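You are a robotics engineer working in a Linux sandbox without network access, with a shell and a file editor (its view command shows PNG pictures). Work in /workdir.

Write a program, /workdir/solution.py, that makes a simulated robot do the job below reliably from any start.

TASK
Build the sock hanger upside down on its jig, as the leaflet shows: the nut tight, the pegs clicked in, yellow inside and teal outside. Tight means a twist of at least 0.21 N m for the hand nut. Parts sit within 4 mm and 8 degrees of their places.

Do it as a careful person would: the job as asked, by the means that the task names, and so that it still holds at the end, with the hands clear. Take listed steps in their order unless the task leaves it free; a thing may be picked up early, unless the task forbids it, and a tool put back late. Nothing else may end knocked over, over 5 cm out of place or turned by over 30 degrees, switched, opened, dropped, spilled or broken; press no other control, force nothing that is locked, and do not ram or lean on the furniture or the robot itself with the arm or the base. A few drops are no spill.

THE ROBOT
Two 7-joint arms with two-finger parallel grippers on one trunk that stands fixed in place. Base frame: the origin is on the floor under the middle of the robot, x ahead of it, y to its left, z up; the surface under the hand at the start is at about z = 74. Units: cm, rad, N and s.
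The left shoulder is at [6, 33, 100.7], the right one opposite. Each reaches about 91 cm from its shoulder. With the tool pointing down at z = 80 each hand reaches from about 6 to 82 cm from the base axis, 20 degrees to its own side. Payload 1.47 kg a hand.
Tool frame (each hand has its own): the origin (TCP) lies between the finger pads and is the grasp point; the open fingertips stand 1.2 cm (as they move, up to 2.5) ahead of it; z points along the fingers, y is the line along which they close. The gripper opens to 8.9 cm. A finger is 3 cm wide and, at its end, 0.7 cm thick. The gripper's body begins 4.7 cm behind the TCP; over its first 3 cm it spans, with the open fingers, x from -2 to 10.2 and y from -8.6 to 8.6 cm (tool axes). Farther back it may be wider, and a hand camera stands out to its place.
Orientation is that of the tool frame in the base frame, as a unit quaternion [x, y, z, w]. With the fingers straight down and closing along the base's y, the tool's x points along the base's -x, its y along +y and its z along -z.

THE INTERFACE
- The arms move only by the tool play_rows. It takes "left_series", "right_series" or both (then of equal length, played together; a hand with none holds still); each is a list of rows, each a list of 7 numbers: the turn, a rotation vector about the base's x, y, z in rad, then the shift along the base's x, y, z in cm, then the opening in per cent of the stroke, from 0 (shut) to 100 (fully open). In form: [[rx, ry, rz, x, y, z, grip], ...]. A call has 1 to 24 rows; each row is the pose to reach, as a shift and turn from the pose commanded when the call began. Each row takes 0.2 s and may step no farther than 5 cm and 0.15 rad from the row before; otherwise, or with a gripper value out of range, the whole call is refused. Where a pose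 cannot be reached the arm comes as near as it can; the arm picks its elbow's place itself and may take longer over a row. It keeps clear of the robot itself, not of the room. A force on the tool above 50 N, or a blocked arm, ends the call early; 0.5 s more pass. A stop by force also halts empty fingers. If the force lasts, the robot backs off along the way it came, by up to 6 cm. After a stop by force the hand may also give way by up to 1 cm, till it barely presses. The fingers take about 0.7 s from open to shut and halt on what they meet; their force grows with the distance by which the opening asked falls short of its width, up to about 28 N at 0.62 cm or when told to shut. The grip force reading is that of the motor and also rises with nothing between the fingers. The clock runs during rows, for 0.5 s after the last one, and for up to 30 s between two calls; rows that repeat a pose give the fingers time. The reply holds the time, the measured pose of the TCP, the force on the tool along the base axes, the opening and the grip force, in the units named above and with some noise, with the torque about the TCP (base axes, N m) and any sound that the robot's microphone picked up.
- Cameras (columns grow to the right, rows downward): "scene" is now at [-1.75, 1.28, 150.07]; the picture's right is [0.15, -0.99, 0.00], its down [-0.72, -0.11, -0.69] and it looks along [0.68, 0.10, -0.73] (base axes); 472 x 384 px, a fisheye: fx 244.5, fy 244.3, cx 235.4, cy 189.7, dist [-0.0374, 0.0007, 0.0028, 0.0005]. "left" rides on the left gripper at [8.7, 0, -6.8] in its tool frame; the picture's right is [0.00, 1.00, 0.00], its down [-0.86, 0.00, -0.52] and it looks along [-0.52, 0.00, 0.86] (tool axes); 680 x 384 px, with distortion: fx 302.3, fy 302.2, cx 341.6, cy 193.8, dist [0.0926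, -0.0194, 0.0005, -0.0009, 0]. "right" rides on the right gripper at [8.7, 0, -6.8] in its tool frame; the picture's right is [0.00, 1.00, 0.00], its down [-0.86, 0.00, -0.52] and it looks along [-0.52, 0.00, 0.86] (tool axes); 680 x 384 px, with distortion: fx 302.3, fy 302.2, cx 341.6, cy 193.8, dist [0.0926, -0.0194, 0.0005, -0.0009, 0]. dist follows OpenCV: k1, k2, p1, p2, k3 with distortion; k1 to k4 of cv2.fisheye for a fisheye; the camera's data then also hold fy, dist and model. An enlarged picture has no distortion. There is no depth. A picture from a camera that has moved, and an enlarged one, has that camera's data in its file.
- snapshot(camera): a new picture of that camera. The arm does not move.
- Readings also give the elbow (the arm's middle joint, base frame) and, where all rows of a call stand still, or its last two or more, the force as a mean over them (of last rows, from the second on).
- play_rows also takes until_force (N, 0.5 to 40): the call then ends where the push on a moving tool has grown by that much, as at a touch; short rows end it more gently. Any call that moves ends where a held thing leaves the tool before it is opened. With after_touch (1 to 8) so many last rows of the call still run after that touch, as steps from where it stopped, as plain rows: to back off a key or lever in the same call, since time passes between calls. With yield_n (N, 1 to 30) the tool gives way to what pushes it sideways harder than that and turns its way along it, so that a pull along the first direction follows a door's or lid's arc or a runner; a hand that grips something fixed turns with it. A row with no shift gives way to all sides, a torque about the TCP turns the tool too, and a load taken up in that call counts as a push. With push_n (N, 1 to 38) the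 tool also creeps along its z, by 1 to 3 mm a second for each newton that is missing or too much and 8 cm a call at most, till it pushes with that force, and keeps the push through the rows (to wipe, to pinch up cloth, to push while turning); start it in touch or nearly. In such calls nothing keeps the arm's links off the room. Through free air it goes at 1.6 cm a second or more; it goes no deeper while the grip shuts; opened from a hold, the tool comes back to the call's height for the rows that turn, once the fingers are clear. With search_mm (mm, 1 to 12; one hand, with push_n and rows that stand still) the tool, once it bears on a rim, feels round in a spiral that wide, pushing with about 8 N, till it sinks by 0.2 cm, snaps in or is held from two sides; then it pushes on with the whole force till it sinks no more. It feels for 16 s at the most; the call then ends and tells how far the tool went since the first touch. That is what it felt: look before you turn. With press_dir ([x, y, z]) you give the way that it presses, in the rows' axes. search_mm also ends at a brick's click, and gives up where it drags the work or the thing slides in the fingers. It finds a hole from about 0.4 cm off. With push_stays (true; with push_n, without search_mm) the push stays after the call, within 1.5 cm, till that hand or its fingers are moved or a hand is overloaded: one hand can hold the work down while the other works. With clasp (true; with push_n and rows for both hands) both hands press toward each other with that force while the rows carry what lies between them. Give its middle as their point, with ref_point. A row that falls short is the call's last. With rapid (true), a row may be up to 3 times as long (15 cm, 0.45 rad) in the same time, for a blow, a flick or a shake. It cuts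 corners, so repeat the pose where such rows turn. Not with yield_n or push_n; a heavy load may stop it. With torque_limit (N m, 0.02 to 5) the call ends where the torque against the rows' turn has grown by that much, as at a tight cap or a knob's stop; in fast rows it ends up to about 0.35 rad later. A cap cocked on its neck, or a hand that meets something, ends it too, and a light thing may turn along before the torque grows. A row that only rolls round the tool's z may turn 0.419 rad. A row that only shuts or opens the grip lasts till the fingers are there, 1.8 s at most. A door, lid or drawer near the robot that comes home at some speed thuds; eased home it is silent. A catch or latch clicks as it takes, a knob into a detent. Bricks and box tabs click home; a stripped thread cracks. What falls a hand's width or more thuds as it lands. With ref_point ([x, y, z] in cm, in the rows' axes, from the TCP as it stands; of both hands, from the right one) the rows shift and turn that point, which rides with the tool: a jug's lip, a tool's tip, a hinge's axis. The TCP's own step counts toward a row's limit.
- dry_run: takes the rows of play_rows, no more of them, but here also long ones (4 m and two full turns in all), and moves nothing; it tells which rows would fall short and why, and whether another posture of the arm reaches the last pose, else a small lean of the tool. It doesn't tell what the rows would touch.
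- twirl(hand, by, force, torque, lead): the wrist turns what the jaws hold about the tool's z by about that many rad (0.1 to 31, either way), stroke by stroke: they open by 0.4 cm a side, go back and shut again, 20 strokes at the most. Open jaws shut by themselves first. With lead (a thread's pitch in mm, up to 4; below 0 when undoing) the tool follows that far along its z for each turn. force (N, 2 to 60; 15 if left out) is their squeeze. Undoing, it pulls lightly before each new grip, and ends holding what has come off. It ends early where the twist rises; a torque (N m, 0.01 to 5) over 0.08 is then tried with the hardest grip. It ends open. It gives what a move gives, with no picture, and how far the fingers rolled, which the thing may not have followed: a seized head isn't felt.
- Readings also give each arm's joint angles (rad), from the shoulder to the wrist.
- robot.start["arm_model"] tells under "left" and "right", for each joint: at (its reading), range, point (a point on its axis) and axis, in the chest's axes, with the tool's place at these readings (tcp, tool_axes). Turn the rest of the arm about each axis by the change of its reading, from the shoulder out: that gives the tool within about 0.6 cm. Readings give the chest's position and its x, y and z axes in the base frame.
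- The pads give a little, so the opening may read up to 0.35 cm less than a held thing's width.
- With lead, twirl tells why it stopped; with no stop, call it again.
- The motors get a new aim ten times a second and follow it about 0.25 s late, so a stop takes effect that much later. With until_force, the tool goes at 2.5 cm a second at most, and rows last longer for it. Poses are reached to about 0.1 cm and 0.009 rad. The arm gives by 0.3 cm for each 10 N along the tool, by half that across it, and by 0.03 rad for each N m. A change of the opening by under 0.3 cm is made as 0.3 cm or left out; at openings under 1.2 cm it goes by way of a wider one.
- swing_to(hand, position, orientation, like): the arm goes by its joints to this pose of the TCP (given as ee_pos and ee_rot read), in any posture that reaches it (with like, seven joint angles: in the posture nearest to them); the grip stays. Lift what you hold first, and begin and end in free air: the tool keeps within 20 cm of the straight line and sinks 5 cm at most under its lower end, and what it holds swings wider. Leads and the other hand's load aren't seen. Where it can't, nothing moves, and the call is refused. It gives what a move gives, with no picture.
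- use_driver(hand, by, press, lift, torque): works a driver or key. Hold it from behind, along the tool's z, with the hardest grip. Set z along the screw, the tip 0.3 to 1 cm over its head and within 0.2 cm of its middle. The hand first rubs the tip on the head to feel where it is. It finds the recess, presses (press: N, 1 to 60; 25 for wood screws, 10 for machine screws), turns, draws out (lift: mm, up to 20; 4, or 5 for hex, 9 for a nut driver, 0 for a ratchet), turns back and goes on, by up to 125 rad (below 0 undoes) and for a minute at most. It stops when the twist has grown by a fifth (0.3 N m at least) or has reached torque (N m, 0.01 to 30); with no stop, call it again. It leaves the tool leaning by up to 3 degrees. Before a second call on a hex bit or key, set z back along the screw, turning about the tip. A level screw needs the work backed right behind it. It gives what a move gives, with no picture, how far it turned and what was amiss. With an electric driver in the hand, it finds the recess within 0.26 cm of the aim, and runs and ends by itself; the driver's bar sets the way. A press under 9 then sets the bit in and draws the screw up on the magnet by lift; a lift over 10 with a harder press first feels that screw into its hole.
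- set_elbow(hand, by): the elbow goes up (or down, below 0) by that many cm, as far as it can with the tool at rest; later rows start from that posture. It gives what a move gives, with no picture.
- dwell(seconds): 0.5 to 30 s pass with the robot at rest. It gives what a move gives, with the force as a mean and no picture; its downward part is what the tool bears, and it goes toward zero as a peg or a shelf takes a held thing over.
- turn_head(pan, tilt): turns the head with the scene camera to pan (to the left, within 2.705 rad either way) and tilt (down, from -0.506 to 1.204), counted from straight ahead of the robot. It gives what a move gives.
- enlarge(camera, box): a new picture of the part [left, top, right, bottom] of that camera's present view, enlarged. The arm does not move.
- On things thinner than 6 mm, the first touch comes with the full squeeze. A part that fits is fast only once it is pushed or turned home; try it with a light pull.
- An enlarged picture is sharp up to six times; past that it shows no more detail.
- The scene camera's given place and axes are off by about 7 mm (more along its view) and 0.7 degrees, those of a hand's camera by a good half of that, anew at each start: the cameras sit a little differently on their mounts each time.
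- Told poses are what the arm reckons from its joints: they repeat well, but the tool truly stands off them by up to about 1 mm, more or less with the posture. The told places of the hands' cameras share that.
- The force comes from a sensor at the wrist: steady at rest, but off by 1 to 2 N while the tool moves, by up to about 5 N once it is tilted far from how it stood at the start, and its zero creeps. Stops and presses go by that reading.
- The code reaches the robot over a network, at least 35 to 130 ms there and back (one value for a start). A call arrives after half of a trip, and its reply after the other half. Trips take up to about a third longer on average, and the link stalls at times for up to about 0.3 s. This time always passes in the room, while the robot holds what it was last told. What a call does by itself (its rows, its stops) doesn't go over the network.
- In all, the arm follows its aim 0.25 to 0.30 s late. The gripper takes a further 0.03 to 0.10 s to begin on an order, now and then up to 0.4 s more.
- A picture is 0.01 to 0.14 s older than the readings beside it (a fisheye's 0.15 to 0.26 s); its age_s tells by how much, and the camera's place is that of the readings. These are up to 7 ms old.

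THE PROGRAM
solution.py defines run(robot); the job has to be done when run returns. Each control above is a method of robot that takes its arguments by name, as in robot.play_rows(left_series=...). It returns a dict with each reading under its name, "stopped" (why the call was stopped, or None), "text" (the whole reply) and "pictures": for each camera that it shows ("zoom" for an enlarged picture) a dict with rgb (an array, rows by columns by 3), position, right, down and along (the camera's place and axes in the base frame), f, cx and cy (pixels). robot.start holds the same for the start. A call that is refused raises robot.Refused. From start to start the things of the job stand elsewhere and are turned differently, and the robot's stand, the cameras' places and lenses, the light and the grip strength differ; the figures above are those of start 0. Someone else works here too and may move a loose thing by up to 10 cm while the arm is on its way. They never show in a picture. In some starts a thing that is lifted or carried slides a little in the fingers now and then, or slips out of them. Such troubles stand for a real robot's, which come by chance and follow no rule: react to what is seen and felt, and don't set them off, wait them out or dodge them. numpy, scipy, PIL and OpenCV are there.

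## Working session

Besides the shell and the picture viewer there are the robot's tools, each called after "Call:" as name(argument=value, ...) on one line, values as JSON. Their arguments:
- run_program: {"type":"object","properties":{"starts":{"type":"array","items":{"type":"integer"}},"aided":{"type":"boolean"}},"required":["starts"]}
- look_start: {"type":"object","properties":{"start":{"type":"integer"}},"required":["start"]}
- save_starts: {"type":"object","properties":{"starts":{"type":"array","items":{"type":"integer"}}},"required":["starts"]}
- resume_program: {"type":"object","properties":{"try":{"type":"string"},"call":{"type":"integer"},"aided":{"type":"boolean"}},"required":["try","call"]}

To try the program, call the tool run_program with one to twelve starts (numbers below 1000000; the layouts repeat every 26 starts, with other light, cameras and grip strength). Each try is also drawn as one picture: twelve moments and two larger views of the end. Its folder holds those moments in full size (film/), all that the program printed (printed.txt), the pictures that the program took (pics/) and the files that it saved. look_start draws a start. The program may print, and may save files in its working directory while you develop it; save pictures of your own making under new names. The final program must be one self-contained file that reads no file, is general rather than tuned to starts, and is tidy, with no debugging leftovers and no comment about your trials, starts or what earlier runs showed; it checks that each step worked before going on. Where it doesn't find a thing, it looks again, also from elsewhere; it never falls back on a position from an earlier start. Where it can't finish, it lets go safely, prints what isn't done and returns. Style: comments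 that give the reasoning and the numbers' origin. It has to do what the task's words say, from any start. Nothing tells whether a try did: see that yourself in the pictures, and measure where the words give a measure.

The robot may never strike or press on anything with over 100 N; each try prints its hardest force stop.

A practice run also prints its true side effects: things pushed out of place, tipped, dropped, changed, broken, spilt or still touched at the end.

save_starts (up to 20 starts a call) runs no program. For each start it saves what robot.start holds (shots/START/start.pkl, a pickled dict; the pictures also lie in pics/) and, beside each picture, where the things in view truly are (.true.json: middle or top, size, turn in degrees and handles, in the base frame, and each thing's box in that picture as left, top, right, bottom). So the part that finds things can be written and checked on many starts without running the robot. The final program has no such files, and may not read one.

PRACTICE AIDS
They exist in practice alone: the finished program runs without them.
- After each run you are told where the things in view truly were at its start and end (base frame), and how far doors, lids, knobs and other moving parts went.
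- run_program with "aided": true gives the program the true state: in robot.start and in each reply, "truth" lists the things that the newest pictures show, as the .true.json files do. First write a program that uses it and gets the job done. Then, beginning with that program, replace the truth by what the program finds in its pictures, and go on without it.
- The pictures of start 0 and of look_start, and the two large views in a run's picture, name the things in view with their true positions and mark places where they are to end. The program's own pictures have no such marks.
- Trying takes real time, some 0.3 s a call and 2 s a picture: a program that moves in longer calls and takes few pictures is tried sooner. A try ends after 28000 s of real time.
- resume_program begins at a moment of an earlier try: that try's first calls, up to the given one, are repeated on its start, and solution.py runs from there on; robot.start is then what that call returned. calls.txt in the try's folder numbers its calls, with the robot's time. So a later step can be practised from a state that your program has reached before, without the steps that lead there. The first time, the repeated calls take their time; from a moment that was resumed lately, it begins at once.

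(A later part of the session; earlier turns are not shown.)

```bash
cd /workdir; cat src/g_bench.py; sed -n 255,290p src/i_job.py
```

```text
# ---------------------------------------------------------------- what stands where
BAR_SEATS = [turn(z=k * np.pi / 3) @ shift(PIN_CIRCLE, 0, BAR_HEIGHT) for k in range(6)]
NEEDED = {BAR: 6, DISC: 1, NUT: 1, PEGS['yellow']: 6, PEGS['teal']: 6}          # in the leaflet's order


class Bench:
    """Everything on the table, as it was last seen."""

    def __init__(self, centre, leaflet):
        self.jig, self.hub, self.leaflet = shift(*centre), shift(*centre), leaflet
        self.rack, self.slots = None, rack_slots()
        self.rack_lost = True
        self.loose = []
        self.upset = False                           # whether a part may have been dropped or knocked over
        self.bumps = []                              # places where something unseen was in the way
        self.traces = []                             # places to look at first for what is missing, the last one first
        self.filled = {kind: set() for kind in NEEDED}
        self.swing = np.zeros(6)                     # each bar's turn about its pin; the ribs leave it 4 degrees either way

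    def seat(self, kind, k):
        if kind in (DISC, NUT):
            return self.hub @ shift(z=BAR_HEIGHT + DISC_HEIGHT + NUT_HEIGHT * (kind is NUT))
        bar = self.hub @ BAR_SEATS[k] @ turn(z=self.swing[k])
        return bar if kind is BAR else bar @ shift(SOCKET[kind.tint], 0, -PEG_PLUG)

    def fitted(self, *kinds):
        return [Part(kind, self.seat(kind, k)) for kind in kinds or NEEDED for k in sorted(self.filled[kind])]

    def racked(self):
        return [Part(PEGS[tint], self.rack @ slot) for slot, tint in self.slots] if self.rack is not None else []

    def supply(self, kind):
        return [part for part in self.loose + ([] if self.rack_lost else self.racked()) if part.kind is kind]

    def lacking(self, kind):
        return NEEDED[kind] - len(self.filled[kind])

    def take(self, part):
        self.loose = [other for other in self.loose if other is not part]
        if self.rack is not None:
            self.slots = [(slot, tint) for slot, tint in self.slots if distance(self.rack @ slot, part.pose) > 1e-6]

    def lay(self, part):
        """Notes a part that has been put down; a peg that stands is in the rack, and a bar falls from an edge onto a side."""
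        if part.kind in PEGS.values() and part.upright:
            self.slots.append((inverse(self.rack) @ part.pose, part.kind.tint))
        elif part.kind is BAR:
            level = carry(part.pose, BAR.corners)[:, 2].min()
            self.loose.append(Part(BAR, BAR.resting(part.middle, turn(z=heading(part.pose)) @ BAR.nearest_lie(part.pose), level)))
        else:
            self.loose.append(part)

    def legs(self):
        return [Box(self.jig, (-JIG_LEG[0], y - JIG_LEG[2], TABLE - JIG_TOP), (JIG_LEG[0], y + JIG_LEG[2], -JIG_THICK))
                for y in (-JIG_LEG[1], JIG_LEG[1])]

    def furniture(self):
        """The jig's plate and legs, the hub with its pins and its stud, the leaflet and the rack's board."""
        centre = self.jig[:3, 3]
        solids = [Drum(centre, JIG_RADIUS, JIG_TOP - JIG_THICK, JIG_TOP - 0.15), Drum(centre, RIB_END, JIG_TOP, JIG_TOP + PIN_HEIGHT),
                  Drum(centre, NUT_BORE, JIG_TOP, JIG_TOP + STUD_HEIGHT), Easel(self.leaflet), *self.legs()]
        if self.rack is not None:
            solids.append(Box(self.rack, BOARD.low, BOARD.high))
        return solids

    def solids(self, but=None):
        parts = [part for part in self.loose + self.racked() + self.fitted() if but is None or distance(part.pose, but.pose) > 1e-6]
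        return self.furniture() + [solid for part in parts for solid in part.solids()]

    def vacant(self, kind, pose, gap, but=()):
        """Whether the middle line of a part at this pose keeps the gap to loose parts and to places that were found blocked."""
        solids = [solid for part in self.loose if part not in but for solid in part.solids()]
        return clearance(carry(pose, kind.spine), solids + [Drum(bump, 1, bump[2] - 1, bump[2] + 1) for bump in self.bumps]).min() > gap

    # ---- what hides what
    def hanger_pieces(self, *kinds):
        return [piece for part in self.fitted(*kinds) for piece in part.pieces()]

    def table_view(self, view):
        """The picture without what the jig, the hanger and the leaflet hide of the table."""
        half = LEAFLET_WIDTH / 2 + 0.7
        leaflet = np.vstack([grid([-0.7, LEAFLET_DEPTH], [-half, half], [0]), grid([LEAFLET_SETBACK - 0.7, LEAFLET_DEPTH], [-half, half], [LEAFLET_HEIGHT])])
        legs = [carry(leg.pose, grid(*zip(-leg.half, leg.half))) for leg in self.legs()]
        return view.behind([carry(self.jig, barrel(JIG_RADIUS, -JIG_THICK, 0, 48)), carry(self.leaflet, leaflet), *legs, *self.hanger_pieces()])

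    def plate_view(self, view, kind):
        """The picture without what could pass for this kind of part on the jig's plate.

        The hub has the disc's colour. A fallen peg is told by its colour alone, and may lie across the hanger.
        """
        if kind in PEGS.values():
            return view.behind(self.hanger_pieces(*PEGS.values()), pixels_for(view, self.jig[:3, 3], 0.5))
        hub = [carry(self.hub, barrel(HUB_RADIUS + 0.2, 0, PIN_HEIGHT))] if kind is DISC else []
        return view.behind([*hub, carry(self.hub, barrel(0.7, 0, STUD_HEIGHT)), *self.hanger_pieces()])

    # ---- keeping track
    def scan(self, view):
        """Checks the known loose parts that this picture should show, forgets those that have gone, and adds new ones."""
        levels = [level for level in (JIG_TOP, TABLE) if view.eye[2] > level + 4]
        if JIG_TOP in levels:
            self.notice_spin(view)
        table = self.table_view(view)
        self.scan_rack(table)
        table = table.behind([piece for part in self.racked() for piece in part.pieces()])

        def seen(kind, level):
            return table if level < JIG_TOP else self.plate_view(view, kind)

        for part in list(self.loose):
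            there = seen(part.kind, part.middle[2])
            close = np.linalg.norm(part.middle - view.eye) < max(part.range, 40) and view.eye[2] > part.middle[2] + 3.5
            if close and there.shows(carry(part.pose, part.kind.face)).mean() > 0.5:
                self.loose.remove(part)
                again = spot_again(there, part)
                self.loose += [again] if again else []
        for kind in NEEDED:
            fallen = not self.rack_lost and len(self.supply(kind)) < self.lacking(kind)
            for level in levels if (fallen if kind in PEGS.values() else self.lacking(kind)) else ():
                there = seen(kind, level).behind([piece for part in self.loose if part.kind is kind for piece in part.pieces()])
                for part in spot(there, kind, level, self.upset):
                    self.add(self.bed(there, part))

    def bed(self, view, part):
        """A part is sighted as if on the bare table or plate; this lifts it, along the line of sight, onto what it lies on."""
        middle, spine, solids = part.middle, carry(part.pose, part.kind.spine), self.solids(but=part)
        if part.kind in (DISC, NUT) or clearance(spine, solids).min() > 0.1 or clearance(spine, self.legs()).min() < 0.1:
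            return part
        rise, tilt = grid(np.arange(0, 3.5, 0.15), sorted(np.linspace(-0.45, 0.45, 13), key=abs)).T
        poses = (shifts(middle + rise[:, None] * (view.eye - middle) / (view.eye - middle)[2])
                 @ turns(tilt[:, None] * unit(np.cross(UP, spine[-1] - spine[0]))) @ shift(*-middle) @ part.pose)
        clear = clearance(carry(poses, part.kind.spine), solids).min(-1) > 0.45
        return clear.any() and settle(view, part.kind, poses[clear.argmax()], 0.7) or part

    def add(self, part):
        """Takes up a new sighting if a part can lie there; where there are too many, the oldest sighting is stale."""
        away = np.linalg.norm((part.middle - self.jig[:3, 3])[:2])
        if away > (JIG_RADIUS if part.middle[2] > JIG_TOP else 62) or clearance(part.middle[None], self.furniture())[0] < 0.2:
            return
        self.loose = [other for other in self.loose if np.linalg.norm(other.middle - part.middle) > 1.5] + [part]
        if len(self.supply(part.kind)) > self.lacking(part.kind):
            self.loose.remove(next(other for other in self.loose if other.kind is part.kind))

    def scan_rack(self, view):
        """Follows the rack, looks for it anew if it is not where it was, and strikes off pegs that have left it."""
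        if not self.slots:
            return
        if self.rack is not None and np.linalg.norm(self.rack[:3, 3] - view.eye) < 45 and view.shows(carry(self.rack, 4 * spokes(12))).mean() > 0.5:
            self.rack_lost = not self.fit_rack(view)
            if self.rack_lost:
                self.traces.append(self.rack[:3, 3])
            for part in () if self.rack_lost else self.racked():
                if plainly_missing(view, part.kind, part.pose):
                    self.take(part)
                    self.traces.append(part.middle)
        if self.rack_lost:
            rack, share = spot_rack(view, self.slots)
            if share > 0.8:
                self.rack, self.rack_lost = rack, False
                self.fit_rack(view)
            elif share > 0.2:
                self.traces.append(rack[:3, 3])

    def fit_rack(self, view):
        """Tells whether the rack is about where it was, by its pegs or its board, and if so takes in where exactly."""
        pegs = [(slot, PEGS[tint]) for slot, tint in self.slots if view.shows(carry(self.rack @ slot, PEGS[tint].face)).mean() > 0.7]

        def edges(view, pose):
            return [kind.outline(view, pose @ slot).moved(slot) for slot, kind in pegs]

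        rack, _ = fit([view], edges, self.rack, [0.5, 0.5, 0, 0, 0, 0.04], (0.6, 0.25, 0.12))
        if sum(looks_like(view, kind, rack @ slot) for slot, kind in pegs) > 0.7 * len(pegs):
            self.rack = rack
            return True
        board = view.behind([piece for part in self.racked() for piece in part.pieces()])
        return fit([board], BOARD.edges, self.rack, [0.1, 0.1, 0, 0, 0, 0.01], (0.4, 0.25))[1][0] > 0.6

    def notice_spin(self, view):
        """The hub spins at a touch. Each point that is shown votes for the heading that puts a bar on a white strip."""
        bars = [inverse(self.hub) @ self.seat(BAR, k) for k in self.filled[BAR]]
        if not bars:
            return
        view, angles = view.behind(self.hanger_pieces(DISC, NUT, *PEGS.values())), np.linspace(-0.5, 0.5, 101)
        along = np.r_[np.arange(0.8, 5, 0.5), np.arange(6.8, 11, 0.5)]                    # not on the hole and the rings
        tracks = np.array([carry(self.hub @ turns(angles[:, None] * UP), np.vstack([carry(bar, grid(along, [y], [z])) for bar in bars]))
                           for y, z in ((0, 0), (-1.6, -0.7), (1.6, -0.7))])
        white = view.read(whiteness(view), tracks)
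        votes = ((np.clip(white[0] - white[1:].max(0), 0, 0.25) * 8 - 1) * view.shows(tracks).all(0)).sum(1)
        votes = gaussian_filter1d(votes, 3, mode='nearest')
        if votes.max() > max(votes[50], 0) + 8:
            self.hub = self.hub @ turn(z=angles[votes.argmax()])

    def confirm(self, view, kind, k):
        """Tells whether the picture settles that the part is on its seat or is not; if it is not, the seat counts as free."""
        pose = self.seat(kind, k)
        ring = [carry(pose, barrel(RING_RADIUS + 0.4, PEG_PLUG, PEG_PLUG))] if kind in PEGS.values() else []      # it has the peg's colour
        if plainly_missing(view.behind(ring), kind, pose):
            self.filled[kind].remove(k)
            self.traces.append(pose[:3, 3])
        return k not in self.filled[kind] or looks_like(view, kind, pose)

    def follow_hub(self, view):
        """Measures the hub anew, by its rim and by the bars on it: it spins at a touch, and has a millimetre of play.

        The disc hides the ribs, so the hub's heading is taken to be the one that most bars agree on.
        Gives how much too high the hub seemed to be.
        """
        self.notice_spin(view)
        bars = {k: inverse(self.hub) @ self.seat(BAR, k) for k in self.filled[BAR]}
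        rim_view, bar_view = view.behind(self.hanger_pieces()), view.behind(self.hanger_pieces(DISC, NUT, *PEGS.values()))

        def bar_edges(view, pose):
            found = [BAR.outline(view, pose), *RINGS.values()]
            return [edge.only(bar_view.shows(carry(pose, edge.points)) & (edge.points[:, 0] > 2.5)) for edge in found]

        def edges(view, pose):
            return [edge.moved(bar) for bar in bars.values() for edge in bar_edges(view, pose @ bar)] + rims(rim_view, pose)

        hub, _ = fit([view], edges, self.jig @ turn(z=heading(self.hub)), [0.2, 0.2, 0.12, 0, 0, 0.05 if bars else 0], (0.5, 0.2, 0.12))
        for k, bar in bars.items():
            if (bar_edges(view, hub @ bar)[0].points[:, 0] > 6).sum() >= 8:
                pose, shares = fit([view], bar_edges, hub @ bar, [0, 0, 0, 0, 0, 0.04], (0.7, 0.25, 0.12))
                self.swing[k] += heading(inverse(hub @ bar) @ pose) * (shares[0] > 0.6)
        common = np.median(self.swing[list(bars)]) if bars else 0.0
        self.swing[list(bars)] -= common
        # A turn of the hub moves a bar's outer half a third more than the same turn about its pin.
        self.hub = shift(z=JIG_TOP - hub[2, 3]) @ hub @ turn(z=0.75 * common)
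        return hub[2, 3] - JIG_TOP


            self.measure_hold(hand, view)
            view = view.behind(kind.at(view.tool @ hand.held))
            if target.seat is not None:
                spin = inverse(bench.seat(kind, target.seat)) @ target.pose
                hand.correct_height(view, bench.follow_hub(view))
                target = target._replace(pose=bench.seat(kind, target.seat) @ spin)
            if plan_put(bench, hand, kind, hand.held, [target]) is None:
                goals = seats(bench, kind, hand.shoulder)
                target = plan_put(bench, hand, kind, hand.held, goals + rests(bench, kind), leads_on(bench, self.hands, kind, TIERS[0], lambda part: goals))
                continue
            place = self.aim_at_socket(view, kind, target) if kind in PEGS.values() and target.seat is not None else target.pose
            goal = place @ inverse(hand.held)
            print(' aim', (shift(z=HOVER[kind]) @ goal - hand.pose)[:3, 3].round(2), turn_between(hand.pose, goal).round(3), 'hub', bench.hub[:2, 3].round(2), round(np.degrees(heading(bench.hub)), 1), 'sag %.2f' % hand.sag)  # DEBUG
            if not near(hand.pose, shift(z=HOVER[kind]) @ goal, 1.0, 0.1):
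                continue
            if self.set_down(hand, goal, target):
                return target
            hand.move(shift(z=HOVER[kind]) @ goal, step=0.6)
            if target.seat is None and not (kind in PEGS.values() and target.pose[2, 2] > 0.9):
                bench.bumps.append(Part(kind, target.pose).middle)
                bench.traces.append(bench.bumps[-1])
                raise Trouble(f'something lies where the {kind.name} was to rest')
        raise Trouble(f'the {kind.name} does not go on')

    def measure_hold(self, hand, view):
        """How the part lies in the fingers: the pads fix it sideways, but it may slide and turn between them.

        Only a bar is long enough to show a millimetre of depth or a degree of tilt, so for the other parts
        those are taken to be as they were picked, unless they have plainly changed.
        """
        kind, pads, spans = hand.kind, view.tool @ shift(z=tip_ahead(hand.width) - 0.6), (0.6, 0.25, 0.1)
        expected = view.tool @ hand.held
        pose, shares = fit([view], kind.edges, expected, [0.4, 0.03, 0.25, 0.015, 0.08, 0.015], spans, pads)
        change = inverse(pads) @ pose @ inverse(expected) @ pads
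        print(' hold', change[:3, 3].round(2), turn_between(np.eye(4), change).round(3), shares.round(2), looks_like(view, kind, pose), hand.width)  # DEBUG
        if kind is not BAR and abs(change[2, 3]) < 0.2 and abs(change[0, 2]) < 0.05:
```

```bash
cd /workdir; ls runs | tr '\n' ' '; echo; grep -l "slipped" runs/0[0-3]*/printed.txt 2>/dev/null | grep -v 033_ | while read f; do echo $f; grep -h "slipped" $f | head -3; done; cat rec.py
```

```text
003_start0 004_start0 005_start0 007_start0 008_start0 009_start0 010_start0 011_start0 012_start0 013_start0 014_start0 015_start0 016_start0 016_start1 017_start0 018_start0 018_start1 019_start1 019_start3 020_start1 021_start1 022_start1 023_start12 023_start15 023_start18 023_start20 023_start23 023_start5 023_start6 023_start8 024_start0 025_start109 025_start110 025_start112 025_start116 025_start117 025_start118 025_start119 025_start122 025_start123 025_start124 025_start127 025_start128 026_start109 026_start116 027_start106 027_start107 027_start110 027_start112 027_start117 027_start118 027_start119 027_start122 027_start123 027_start124 027_start127 027_start128 028_start106 029_start5 029_start6 030_start106 030_start112 031_start106 031_start112 032_start134 033_start130 033_start131 033_start133 033_start137 033_start139 033_start140 033_start141 033_start146 033_start147 033_start151 033_start152 033_start155 
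runs/031_start112/printed.txt
Trouble: the bar was not taken: it slipped out of the fingers


import pickle as _pk, traceback as _tb, time as _tm
_KINDS={k.name:k for k in NEEDED}
class Rec:
    def __init__(s,robot):
        s._r=robot; s.start=robot.start; s.Refused=robot.Refused; s.log=[('start',{},robot.start)]; s.states={}; s.base=0
        if '_STATE' in globals():
            st=_pk.loads(_STATE); s.base=st['call']; s.start=dict(s.dwell(seconds=0.5)); s.start['arm_model']=st['arm_model']
    def __getattr__(s,name):
        f=getattr(s._r,name)
        def g(**k):
            r=f(**k); s.log.append((name,k,r)); return r
        return g
def _dump(job):
    b=job.bench; R=job.robot; call=len(R.log)-1+R.base
    R.states[call]=_pk.dumps(dict(call=call,arm_model=R.start['arm_model'],hands=[(h.mount,h.sag,h.parked,h.opening) for h in job.hands],
        bench={k:v for k,v in b.__dict__.items() if k not in('loose','filled')},loose=[(p.kind.name,p.pose,p.range) for p in b.loose],filled={k.name:v for k,v in b.filled.items()}))
    return call
def _load(job):
    st=_pk.loads(_STATE); b=job.bench=Bench(np.zeros(3),np.eye(4)); b.__dict__.update(st['bench'])
    b.loose=[Part(_KINDS[n],p,r) for n,p,r in st['loose']]; b.filled={_KINDS[n]:v for n,v in st['filled'].items()}
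    for h,(h.mount,h.sag,h.parked,h.opening) in zip(job.hands,st['hands']): h.note(h.reply)
_transfer=Job.pick
def _tr(self,kind):
    print('@',_dump(self),kind.name,'cpu %.0f'%_tm.process_time()); return _transfer(self,kind)
Job.pick=_tr
if '_STATE' in globals(): Job.survey=_load
import builtins as _bi
_said=set()
_dbg=open('dbg.txt','w')
def print(*a):
    t=' '.join(map(str,a)); _dbg.write(t+'\n'); _dbg.flush()
    if t.startswith(('Trouble','No pic','Not fin','The sock','!')) and t[:40] not in _said and (len(_said)<12 or t[0]!='T'): _said.add(t[:40]); _bi.print(t[:150])
_run=run
def run(robot):
    robot=Rec(robot)
    try: _run(robot)
    except Exception: print('!',_tb.format_exc()[-1500:])
    finally:
        _pk.dump(robot.log,open('log.pkl','wb')); _pk.dump(robot.states,open('states.pkl','wb'))
```

```bash
cd /workdir; cat src/f_spot.py; cat my/x3.py my/x3m.py
```

```text
# ---------------------------------------------------------------- finding the loose parts in a picture
def ground(view, level, cell):
    """Points on a level, as far as the picture is sharp enough there."""
    height = view.eye[2] - level
    ahead = view.pose[:3, 2] * height / max(-view.pose[2, 2], 0.7)
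    return sheet([*(view.eye + ahead)[:2], level], min(1.5 * height, 42), cell)


def peaks(score, least, apart):
    """The places of a score's highest values, at least so many cells apart."""
    found = []
    tops = np.argwhere((score >= least) & (score == cv2.dilate(score, np.ones((5, 5)))))
    for cell in sorted(map(tuple, tops), key=lambda cell: -score[cell]):
        if all(np.hypot(cell[0] - other[0], cell[1] - other[1]) > apart for other in found):
            found.append(cell)
    return found


def likeness(view, kind, pose):
    """About 1 if the picture has the part's colour, or a bar's ends, rings and hole, where this pose puts them; -1 if it has not."""
    if kind is BAR:
        return bar_score(view, pose[None])[0] - 0.35
    points = carry(pose, kind.face)
    shown = view.shows(points)
    return 2 * view.read(view.tint(kind.tint), points[shown]).mean() - 1 if shown.mean() > 0.25 else 0.0


def looks_like(view, kind, pose):
    return likeness(view, kind, pose) > 0.2


def pixels_for(view, point, length):
    return max(1, round(length * view.focal[0] / np.linalg.norm(point - view.eye)))


def plainly_missing(view, kind, pose):
    """Glare may bleach a face and a pose may be off, so the colour has to be lacking up to 0.8 cm round the whole shape."""
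    if kind is BAR:
        return likeness(view, kind, pose) < -0.6
    shape, width = view.cover(kind.at(pose)), 2 * pixels_for(view, pose[:3, 3], 0.8) + 1
    colour = (view.tint(kind.tint) > 0.5) * cv2.dilate(shape, np.ones((width, width))) * (1 - view.hidden)
    return view.shows(carry(pose, kind.face)).mean() > 0.5 and colour.sum() < 0.08 * (shape * (1 - view.hidden)).sum()


def settle(view, kind, pose, span):
    """Fits a part that rests on something level; gives it, or None if it is not there."""
    middle = carry(pose, [kind.middle])[0]
    spin = 0 if kind in (DISC, NUT) else 0.2
    pose, shares = fit([view], kind.edges, pose, [span, span, 0, 0, 0, spin], (span, span / 2.5, 0.12), shift(*middle))
    return Part(kind, pose, np.linalg.norm(middle - view.eye)) if shares[0] > 0.4 and looks_like(view, kind, pose) else None


def spot_round(view, kind, level):
    """The disc or the nut: a spot of its colour and size, with none of that colour round it."""
    cell, radius = 0.3, kind.high[0]
    points = ground(view, level + (0.4 if kind is DISC else 0.9), cell)
    tint, shown = view.plan(view.tint(kind.tint), points)
    shown = shown.astype(np.float32)
    share = ring_mean(shown, 0, radius / cell)
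    score = ring_mean(tint * shown, 0, radius / cell) / np.maximum(share, 0.55) - 2 * ring_mean(tint * shown, radius / cell + 1, radius / cell + 5)
    parts = [settle(view, kind, kind.resting(points[cell], np.eye(4), level), 0.8) for cell in peaks(score, 0.5, 2 * radius / cell)[:2]]
    return [part for part in parts if part]


def overlap(view, part):
    """How well a part's shape covers the patch of its colour round it: what they share, over what either takes up."""
    shape = view.cover(part.pieces())
    patch = view.tint(part.kind.tint) * cv2.dilate(shape, np.ones((15, 15)))
    return (np.minimum(shape, patch) * (1 - view.hidden)).sum() / (np.maximum(shape, patch) * (1 - view.hidden)).sum()


def spot_pegs(view, kind, level):
    """Pegs that have fallen over: streaks of their colour, tried with the plug at either end, lying flat and on a lever."""
    cell, parts = 0.2, []
    points = ground(view, level + PEG_THICK / 2, cell)
    tint, shown = view.plan(view.tint(kind.tint), points)
    count, labels = cv2.connectedComponents(cv2.morphologyEx(np.uint8((tint > 0.5) & shown), cv2.MORPH_CLOSE, np.ones((4, 4))))
    for label in range(1, count):
        patch = points[labels == label]
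        if not 3 < len(patch) * cell ** 2 < 24:      # cm2; a peg covers 7 from straight above, and a socket's ring 0.8
            continue
        axis = np.linalg.svd(patch - patch.mean(0), full_matrices=False)[2][0]
        along = (patch - patch.mean(0)) @ axis
        middle = patch.mean(0) + axis * (along.min() + along.max()) / 2
        turned = [turn(z=np.arctan2(way[1], way[0]) - np.arctan2(lie[1, 2], lie[0, 2])) @ lie for way in (axis, -axis) for lie in kind.lies[::2]]
        trials = [part for part in (settle(view, kind, kind.resting(middle, pose, level), 0.8) for pose in turned) if part]
        parts += [part for part in sorted(trials, key=lambda part: overlap(view, part))[-1:] if overlap(view, part) > 0.55]
    return parts


def whiteness(view):
    """Bright and not green: the bars stand out in it from the green table, and from the wood, which has little blue."""
    if 'white' not in view.channels:
        view.channels['white'] = view.logs[0] + view.logs[2] - view.logs[1]
    return view.channels['white']


def ridges(view, level):
    """White strips as long as a bar and darker on both sides all along: their middles and headings, best first."""
    cell = 0.3
    points = ground(view, level + BAR_HEIGHT / 2, cell)
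    white, shown = view.plan(whiteness(view), points)
    size, length = white.shape[::-1], round(10.5 / cell)
    best, headings = np.zeros(white.shape, np.float32), np.zeros(white.shape)
    for angle in np.arange(36) * np.pi / 36:
        # In the turned plan, a strip with this heading runs down the columns; closing along them fills its holes.
        spin = cv2.getRotationMatrix2D(((size[0] - 1) / 2,) * 2, -np.degrees(angle), 1.0)
        seen = cv2.blur(cv2.warpAffine(shown.astype(np.float32), spin, size), (1, 3)) > 0.99
        strip = cv2.blur(cv2.warpAffine(white, spin, size), (3, 3))
        filled = np.where(seen, cv2.morphologyEx(strip, cv2.MORPH_CLOSE, np.ones((9, 1))), np.nan)
        strip = np.where(seen, strip, np.nan)
        sides = [np.fmin(np.roll(strip, 5 * side, 1), np.roll(strip, 8 * side, 1)) for side in (-1, 1)]
        ridge = filled - np.fmax(*sides)
        known = np.isfinite(ridge)
        share = cv2.blur(known.astype(np.float32), (1, length))
        score = cv2.erode(np.where(known, ridge, 9).astype(np.float32), np.ones((length, 1))) * share * (share > 0.55)
        score = cv2.warpAffine(score, spin, size, flags=cv2.INTER_NEAREST | cv2.WARP_INVERSE_MAP)
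        headings[score > best] = angle
        best = np.maximum(best, score)
    red, _, blue = view.logs
    neutral = abs(cv2.medianBlur(view.plan(red - blue, points)[0], 3)) < 0.4
    return [(points[cell], headings[cell]) for cell in peaks(best * cv2.dilate(neutral.astype(np.float32), np.ones((3, 3))), 0.1, 6)]


def readings(view, channel, poses, points, rise=0.0):
    """A channel at the points of each pose, raised by so much; not a number where the picture does not show them."""
    points = carry(poses, points) + rise * UP
    return np.where(view.shows(points), view.read(channel, points), np.nan)


def end_score(view, poses):
    """For each pose of a bar, up to 0.25 for each end with something darker beyond it; what is hidden does not count."""
    white, half = whiteness(view), BAR_HEIGHT / 2
    face = np.fmax.reduce(readings(view, white, poses, grid([1.5, 3, 4.5, 7.5, 9, 10.5], [0], [-half]), half), -1)
    # Seen aslant, the bar's own end hides one of the two places beyond it, so the darker one counts.
    beyond = np.minimum(*[readings(view, white, poses, grid([BAR_FROM - 0.7, BAR_TO + 0.7], [0], [-half]), rise) for rise in (half, -half)])
    return np.nansum(np.tanh((face[:, None] - beyond) / 0.25) - 0.5, -1) / 2


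def mark_score(view, poses):
    """For each pose of a bar, up to 0.5 for each ring and the hole that it turns to the camera, and -1 for one that is missing."""
    red, green, blue = view.logs

    def mark(channel, x, radius, z=0.0):
        beside = np.array([x - 1.1, x - 0.9] if x else [0.9, 1.1])[:, None] * X + z * UP
        ring, plain = (readings(view, channel, poses, points).mean(-1) for points in (radius * spokes(8) + [x, 0, z], beside))
        return np.tanh((ring - plain) / 0.25)

    hole = mark(-green, 0, 0.2) - 1.5 * np.maximum(mark(green - red, 0, 0.4) - 0.3, 0)        # dark, and without the teal ring
    marks = np.array([mark(red - blue, SOCKET['yellow'], 0.4), mark(green - red, SOCKET['teal'], 0.4), hole, mark(-green, 0, 0.2, -BAR_HEIGHT)])
    facing = (unit(view.eye - poses[:, :3, 3]) * poses[:, :3, 2]).sum(-1)
    shown = [(facing > 0.35) | (poses[:, 2, 2] > 0.7)] * 3 + [facing < -0.35]
    return np.nansum(np.where(shown, np.minimum(marks - 0.5, 2 * marks - 1), 0), 0)


def strip_score(view, poses):
    """For each pose of a bar, 1 if its whole upper side is evenly white, more than what lies beside it, and -2 if none is."""
    white, spine = whiteness(view), line((BAR_FROM + 0.3, 0, -BAR_HEIGHT / 2), (BAR_TO - 0.3, 0, -BAR_HEIGHT / 2), 0.5)
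    face, aside = readings(view, white, poses, spine, BAR_WIDTH / 2), np.cross(UP, poses[:, :3, 0])
    sides = [np.fmin(*[readings(view, white, shifts(side * far * aside) @ poses, spine) for far in (1.3, 2.4)]) for side in (-1, 1)]
    least = np.fmax(np.fmax(*sides), np.fmax.reduce(face, -1, keepdims=True) - 0.4)
    return np.nansum(np.clip((face - least) / 0.04 - 2, -2, 1), -1) / len(spine)


def bar_score(view, poses):
    """For each pose, how plainly a bar is there: by its marks, or, as one that has rolled may show none, by its shape."""
    return end_score(view, poses) + (mark_score if poses[0, 2, 2] > 0.7 else strip_score)(view, poses)


def bar_lies(centre):
    """For a frame in a bar's middle with x along it, its poses on each of its sides and either way round; upright ones first."""
    return np.array([centre @ turn(z=end) @ lie @ shift(*-BAR.middle) for lie in BAR.lies for end in (0, np.pi)])


def slide_bar(view, poses, least):
    """Tries a bar at these poses slid along by up to 7 cm, and a little across and askew; gives it, or None.

    The marks then tell which side of a rolled bar is up; where they do not, it stays as it was thought to be.
    """
    trials = grid(np.arange(-7, 7.1, 0.2), [-0.5, -0.25, 0, 0.25, 0.5], [-0.05, 0, 0.05])
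    frame = shift(*Part(BAR, poses[0]).middle) @ turn(z=heading(poses[0]))
    poses = np.vstack([frame @ shifts(trials * [1, 1, 0]) @ turns(trials[:, 2:] * UP) @ inverse(frame) @ pose for pose in poses])
    score = bar_score(view, poses)
    part = settle(view, BAR, poses[score.argmax()], 0.45) if score.max() > least else None
    if part and not part.upright:
        lies = np.array([part.pose, *bar_lies(part.pose @ shift(*BAR.middle))])
        part.pose = lies[(mark_score(view, lies) + 0.3 * (np.arange(len(lies)) == 0)).argmax()]
    return part


def stands_out(view, part):
    """Any pale strip might pass for a rolled bar: it has to be near, with table or wood beside it and not on it."""
    ground, spine = np.maximum(view.tint('table'), view.tint('wood')), carry(part.pose, BAR.spine)
    spine = spine[view.shows(spine)] + BAR_WIDTH / 2 * UP
    tints = np.array([view.read(ground, spine + aside * np.cross(UP, part.pose[:3, 0])) for aside in (0, -1.7, -3.5, 1.7, 3.5)])
    return part.range < 45 and (tints[0] > 0.9).mean() < 0.25 and tints[1:].mean(1).reshape(2, 2).max(1).min() > 0.35


def spot_bars(view, level, rolled):
    """The bars that lie upright, and if asked for those that have rolled."""
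    parts = []
    for point, angle in ridges(view, level)[:16]:
        if clearance(point[None], [solid for part in parts for solid in part.solids()])[0] > 0.5:
            lies = bar_lies(shift(*point) @ turn(z=angle))
            part = slide_bar(view, lies[:2], 0.85)
            if part is None and rolled:
                part = slide_bar(view, lies[2:3], 0.5)
                part = part and slide_bar(view, [part.pose], 0.8)        # a half hidden strip's middle may be far off
                part = part if part and stands_out(view, part) else None
            parts += [part] if part else []
    return parts


def rack_slots():
    """Each hole of the rack in its frame, with the colour of its peg."""
    return [(shift(i * RACK_PITCH[0], j * RACK_PITCH[1]), 'yellow' if j < 0 else 'teal') for j in (-1.5, -0.5, 0.5, 1.5) for i in (-1, 0, 1)]


def spot_rack(view, slots):
    """The likeliest pose of the rack, from those pegs that are still in it and from its board, and the share of them seen there."""
    cell = 0.3
    points = ground(view, PEG_IN_RACK, cell)
    stands = {}
    for name in PEGS:
        tint = view.tint(name)
        layers = [view.plan(tint, points + z * UP) for z in (2.0, 3.2, 4.4, 5.6, 6.8)]
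        stands[name] = cv2.blur(np.mean([layer * shown for layer, shown in layers], 0) ** 2, (3, 3))
    table, shown = view.plan(view.tint('table'), points + (TABLE + RACK_SIZE[2] - PEG_IN_RACK) * UP)
    table = cv2.blur(np.where(shown, table, 0.5).astype(np.float32), (3, 3))
    board = grid([-1, -0.5, 0, 0.5, 1], [-1, 1], [0]), grid([-1, 1], [-0.6, 0, 0.6], [0])
    terms = [(stands[name], slot[:3, 3], 1.0) for slot, name in slots]
    terms += [(table, point * (np.array(RACK_SIZE) / 2 + offset), 0.1 * np.sign(offset)) for point in np.vstack(board) for offset in (-0.7, 1.5)]
    reach = round(13 / cell)
    likely = sum(stands.values()) > 0.4
    if not likely.any():
        return None, 0.0
    low, high = np.maximum(np.argwhere(likely).min(0) - reach, 0), np.argwhere(likely).max(0) + reach
    high = np.minimum(high, len(points))
    padded = {id(image): np.pad(image, reach) for image, _, _ in terms}
    best = (-np.inf, None)
    for angle in np.arange(120) * np.pi / 60:
        score = 0
        for image, point, weight in terms:
            row, column = np.round(carry(turn(z=angle), [point])[0, :2] / cell).astype(int) + reach
            score = score + weight * padded[id(image)][low[0] + row:high[0] + row, low[1] + column:high[1] + column]
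        if score.max() > best[0]:
            best = score.max(), shift(*points[tuple(low + np.unravel_index(score.argmax(), score.shape))]) @ turn(z=angle)
    return best[1], np.mean([looks_like(view, PEGS[name], best[1] @ slot) for slot, name in slots])


def spot_again(view, part):
    """A known part as this picture shows it, or None; fallen pegs are always looked for anew."""
    if part.kind is BAR and not part.upright:
        return slide_bar(view, [part.pose], 0.55)
    return None if part.kind in PEGS.values() else settle(view, part.kind, part.pose, 0.7)


def spot(view, kind, level, upset):
    """The parts of a kind that lie on a level; upset tells whether one may have been dropped or knocked over."""
    return spot_bars(view, level, upset) if kind is BAR else (spot_round if kind in (DISC, NUT) else spot_pegs)(view, kind, level)



# dev harness: lets parts fall in mid-carry
TRIES, TROUBLES = 200, 60
_travel, _pick0, _asm = Hand.travel, Job.pick, Job.assemble
_drop = dict(armed=False, done=set(), job=None, rng=None)
def _truth(job, hand, kind):
    r = job.robot.snapshot(camera='scene'); key = {'bar': 'arm'}.get(kind.name, kind.name.split()[0]); c = job.bench.jig[:3, 3]
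    return [(np.subtract(t['centre'], [c[0], c[1], 0]).round(1).tolist(), t['yaw'], t.get('tilt', 0)) for t in r.get('truth', []) if key in t['name'] and (t.get('tilt', 0) > 3 or kind in (DISC, NUT))]
def _pk1(self, kind):
    hand, target = _pick0(self, kind)
    if _drop['rng'] is None: _drop['rng'] = np.random.default_rng(int(abs(self.robot.start['left_ee_pos'][0]) * 100 + self.bench.jig[0, 3] * 100))
    key = kind.name, self.bench.lacking(kind)
    _drop['job'] = self; _drop['armed'] = DROP(kind) and key not in _drop['done']; _drop['done'].add(key)
    return hand, target
def _trav(self, goal, solids):
    if not (self.kind and _drop['armed']): return _travel(self, goal, solids)
    _drop['armed'] = False
    way = self.route(goal, solids) + [goal]; k = int(min(len(way) - 1, _drop['rng'].integers(2, 10)))
    rows = self.rows(way[:k + 2][:20])
    for r in rows[k - 1:]: r[6] = float(min(100, 100 * (self.span + 2.0) / STROKE))
    self.call('play_rows', **{self.side + '_series': rows}); self.grip(0)
    print('! drop', self.kind.name, _drop['job'].bench.lacking(self.kind), 'call', len(self.robot.log) + self.robot.base, (self.pose[:3, 3] - [*_drop['job'].bench.jig[:2, 3], 0]).round(0), _truth(_drop['job'], self, self.kind))
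    raise Trouble('left the tool')
def _assemble(self):
    for _ in range(4):
        try: return _asm(self)
        except Stuck as t:
            kind = next((k for k in PEGS.values() if k.name in str(t)), None)
            if kind is None: raise
            print('! given up:', t, _truth(self, None, kind)); NEEDED[kind] -= 1; self.bench.loose = [p for p in self.bench.loose if p.kind is not kind]
Job.pick, Hand.travel, Job.assemble = _pk1, _trav, _assemble

_which = {}
def DROP(kind):
    job, rng = _drop['job'], _drop['rng']
    if not _which:
        _which.update({BAR: rng.integers(1, 7), PEGS['yellow']: rng.integers(1, 7), PEGS['teal']: rng.integers(1, 7), DISC: rng.integers(0, 2), NUT: rng.integers(0, 2)})
    return job.bench.lacking(kind) == _which[kind]
```

```bash
cd /workdir; for d in runs/0[12]* runs/03[0-2]*; do f=$d/dbg.txt; [ -f $f ] || f=$d/printed.txt; n=$(grep -n -i -E "leaves the tool|left the tool|slipped|no longer|thud" $f 2>/dev/null | head -2); if [ -n "$n" ]; then echo "== $d"; ln=$(echo "$n" | head -1 | cut -d: -f1); echo "picks before: $(head -$ln $f | grep -c '^pick')  last: $(head -$ln $f | grep '^pick' | tail -1 | cut -c1-70)"; echo "$n" | cut -c1-170; fi; done
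```

```text
== runs/027_start110
picks before: 12  last: pick yellow peg right [ 33.7  -36.34  78.35] -92.2 lean 0.00 open 2.9 
134:Trouble: stopped in row 8 (right hand): the held thing left the tool; the commanded pose is now the measured one
== runs/027_start112
picks before: 5  last: pick bar left [81.27 22.99 74.7 ] 78.7 lean 0.60 open 4.2 cost 4.7 sea
32:Trouble: stopped in row 5 (left hand): the held thing left the tool; the commanded pose is now the measured one
== runs/031_start106
picks before: 1  last: pick bar left [58.91 34.82 74.7 ] 83.6 lean 0.00 open 2.9 cost 0.0 sea
9:Trouble: left the tool
20:Trouble: left the tool
== runs/031_start112
picks before: 1  last: pick bar left [61.14 14.63 74.7 ] -108.7 lean 0.30 open 2.9 cost 0.6 s
9:Trouble: left the tool
20:Trouble: left the tool
== runs/032_start134
picks before: 6  last: pick bar left [34.67 39.59 74.7 ] -131.9 lean 0.00 open 2.9 cost 0.0 s
40:Trouble: stopped in row 7 (left hand): the held thing left the tool; the commanded pose is now the measured one
```

```bash
cd /workdir; for s in 133 139 147 152 131 146; do echo "=== $s"; f=runs/033_start$s/dbg.txt; ln=$(grep -n -E "out of reach|no free way|farther than" $f | head -1 | cut -d: -f1); awk -v a=$((ln-7)) -v b=$((ln+4)) 'NR>=a && NR<=b' $f | cut -c1-190; done; cat my/st.py my/v1.py
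```

```text
=== 133
 after True [40.97 -6.09] 33.0 sag 0.03 swing [-0.9  0.5  1.6 -0.4  0.4 -4.5]
@ 460 yellow peg cpu 46
pick yellow peg right [ 26.95 -30.21  78.35] -95.7 lean 0.45 open 2.9 cost 0.7 seat 4 t 759.2
! drop yellow peg 1 call 469 [ -7. -19.  91.] []
Trouble: left the tool
 inspect True [] 33.0 [-0.8  0.9  1.8 -0.1  0.1 -4.4]
@ 479 yellow peg cpu 47
Trouble: the robot refused a move: row 1 steps farther than a row can; nothing moved
 inspect True [] 33.0 [-0.7  1.1  1.9 -0.   0.  -4.4]
@ 511 yellow peg cpu 51
Trouble: a pose is out of reach
 inspect True [] 32.9 [-0.5  1.4  2.  -0.2  0.2 -4.4]
=== 139
 down 0.12 [0.9 0.6 1.5] None
@ 143 bar cpu 14
pick bar left [39.78 50.89 82.38] -59.5 lean 0.00 open 2.9 cost 0.4 seat None t 243.7
 hold [-0.01  0.   -0.05] [0.    0.003 0.005] [0.93] False 1.2
 aim [-0.01 -0.02 -0.01] [0.    0.007 0.001] hub [46.02 38.93] 29.7 sag -0.00
 down 0.13 [ 2.  -0.2  1.9] None
@ 158 bar cpu 17
No picture from there: a pose is out of reach
No picture from there: a pose is out of reach
pick bar left [33.61 39.44 82.38] 179.0 lean 0.15 open 2.9 cost 0.5 seat None t 297.7
 hold [ 0.47  0.   -0.07] [ 0.    -0.052 -0.   ] [0.68] False 1.4
Trouble: there is no place for the bar as it lies in the fingers
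=== 147
 after True [50.84  8.92] 30.8 sag -0.03 swing [ 0.1  0.3 -0.1 -0.5  0.4 -1.1]
@ 433 yellow peg cpu 37
pick yellow peg right [ 39.76 -13.27  76.1 ] 36.8 lean 0.90 open 2.9 cost 7.3 seat 4 t 842.7
Trouble: the yellow peg was not taken: the fingers closed to 0.0 cm
 inspect True [] 30.8 [ 0.1  0.8  0.6 -0.1 -0.9 -0.7]
@ 504 yellow peg cpu 44
drag yellow peg right [ 38.5 -13.9  76. ] [-0. -8.  0.] lean 0.00
Trouble: a pose is out of reach
 inspect True [] 30.7 [ 0.   0.9  0.8 -0.  -0.5 -1. ]
@ 622 yellow peg cpu 95
Trouble: a pose is out of reach
 inspect True [] 30.7 [-0.   0.9  0.9  0.  -0.3 -1. ]
=== 152
  push 0.38 [-1.5 -1.9 21.6] [ 0.08 -0.  ]  
  push -0.03 [ 0.7 -0.4 21. ] [ 0.05 -0.01] snap 
  push -0.03 [6.1 3.  5.6] [-0.17 -0.12]  
  push -0.03 [4.9 2.3 4.7] [-0.15 -0.11]  
 after True [ 45.89 -10.93] 31.3 sag -0.02 swing [-0.1  1.4  1.4  0.1 -0.7 -3.4]
@ 380 yellow peg cpu 28
drag yellow peg right [ 33.9 -33.8  76. ] [-2.5  0.   0. ] lean 0.00
Trouble: a pose is out of reach
 inspect True [] 31.6 [-0.1  1.5  1.   0.1 -1.2 -4. ]
@ 407 yellow peg cpu 168
Trouble: a pose is out of reach
 inspect True [] 31.6 [ 0.   1.6  1.1 -0.  -1.1 -3.9]
=== 131
Trouble: the yellow peg was not taken: the fingers closed to 0.0 cm
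 inspect True [] 31.5 [-1.2  0.8  1.   0.7 -0.7 -2.3]
@ 649 yellow peg cpu 117
pick yellow peg right [ 38.31 -33.08  75.67] -58.0 lean 1.05 open 4.2 cost 5.4 seat None t 1690.7
Trouble: the yellow peg was not taken: the fingers closed to 0.0 cm
 inspect True [] 31.4 [-1.   0.9  0.9  0.6 -0.6 -2.1]
@ 914 yellow peg cpu 135
Trouble: no free way
 inspect True [] 31.3 [-0.9  0.9  0.9  0.5 -0.5 -2. ]
@ 972 yellow peg cpu 148
Trouble: no free way
 inspect True [] 31.3 [-0.8  1.   0.9  0.6 -0.6 -1.8]
=== 146
  push -0.07 [ 1.2 -0.  24.2] [ 0.06 -0.01] snap 
  push -0.07 [ 2.8 -2.   9.3] [-0.16  0.1 ]  
  push -0.09 [ 1.  -2.2  3.8] [-0.11  0.14]  
 after True [51.   -6.13] 17.4 sag 0.13 swing [-1.   2.3  2.6  1.  -3.1 -1.5]
 inspect True [] 17.7 [-0.8  2.8  2.3  0.8 -2.1 -1.7]
@ 582 teal peg cpu 40
drag teal peg right [ 47.8 -19.7  74.6] [ 6.9 -4.   0. ] lean 1.00
Trouble: no free way
 inspect True [('yellow peg', 3)] 17.5 [-0.5  3.1  2.5  0.5 -1.5 -1.4]
 inspect True [] 17.4 [-0.5  3.1  2.3  0.5 -1.3 -1.2]
@ 603 teal peg cpu 45
Trouble: no free way
import sys,os; sys.path.insert(0,"/workdir"); os.chdir("/workdir")
from dev import *
import types
KINDS={k.name:k for k in NEEDED}
def state(run,call):
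    L=pickle.load(open(f'runs/{run}/log.pkl','rb')); S=pickle.load(open(f'runs/{run}/states.pkl','rb')); st=pickle.loads(S[call])
    r=[x[2] for x in L[:call+1] if 'left_ee_pos' in x[2]][-1]
    rb=types.SimpleNamespace(start=dict(L[0][2],**{k:v for k,v in r.items() if k!='pictures'}))
    hands=[Hand(rb,'right'),Hand(rb,'left')]
    for h,(h.mount,h.sag,h.parked,h.opening) in zip(hands,st['hands']): h.note(h.reply)
    b=Bench(np.zeros(3),np.eye(4)); b.__dict__.update(st['bench'])
    b.loose=[Part(KINDS[n],p,r) for n,p,r in st['loose']]; b.filled={KINDS[n]:v for n,v in st['filled'].items()}
    b.rack_lost=st['bench'].get('rack_lost',False)
    return L,hands,b
import sys; sys.path.insert(0,'/workdir'); sys.path.insert(0,'/workdir/my')
from col import *
sel=list(map(int,sys.argv[2:]))
V={i:v for i,s,v,T in each_view(sys.argv[1],set(sel) or None)}
if not sel: print(sorted(V)); sys.exit()
ims=[cv2.putText(bgr(V[k]),str(k),(5,20),0,0.7,(0,0,255),2) for k in sel]
cv2.imwrite('my/a.png',vcat([hcat(ims[i:i+2]) for i in range(0,len(ims),2)]))
```

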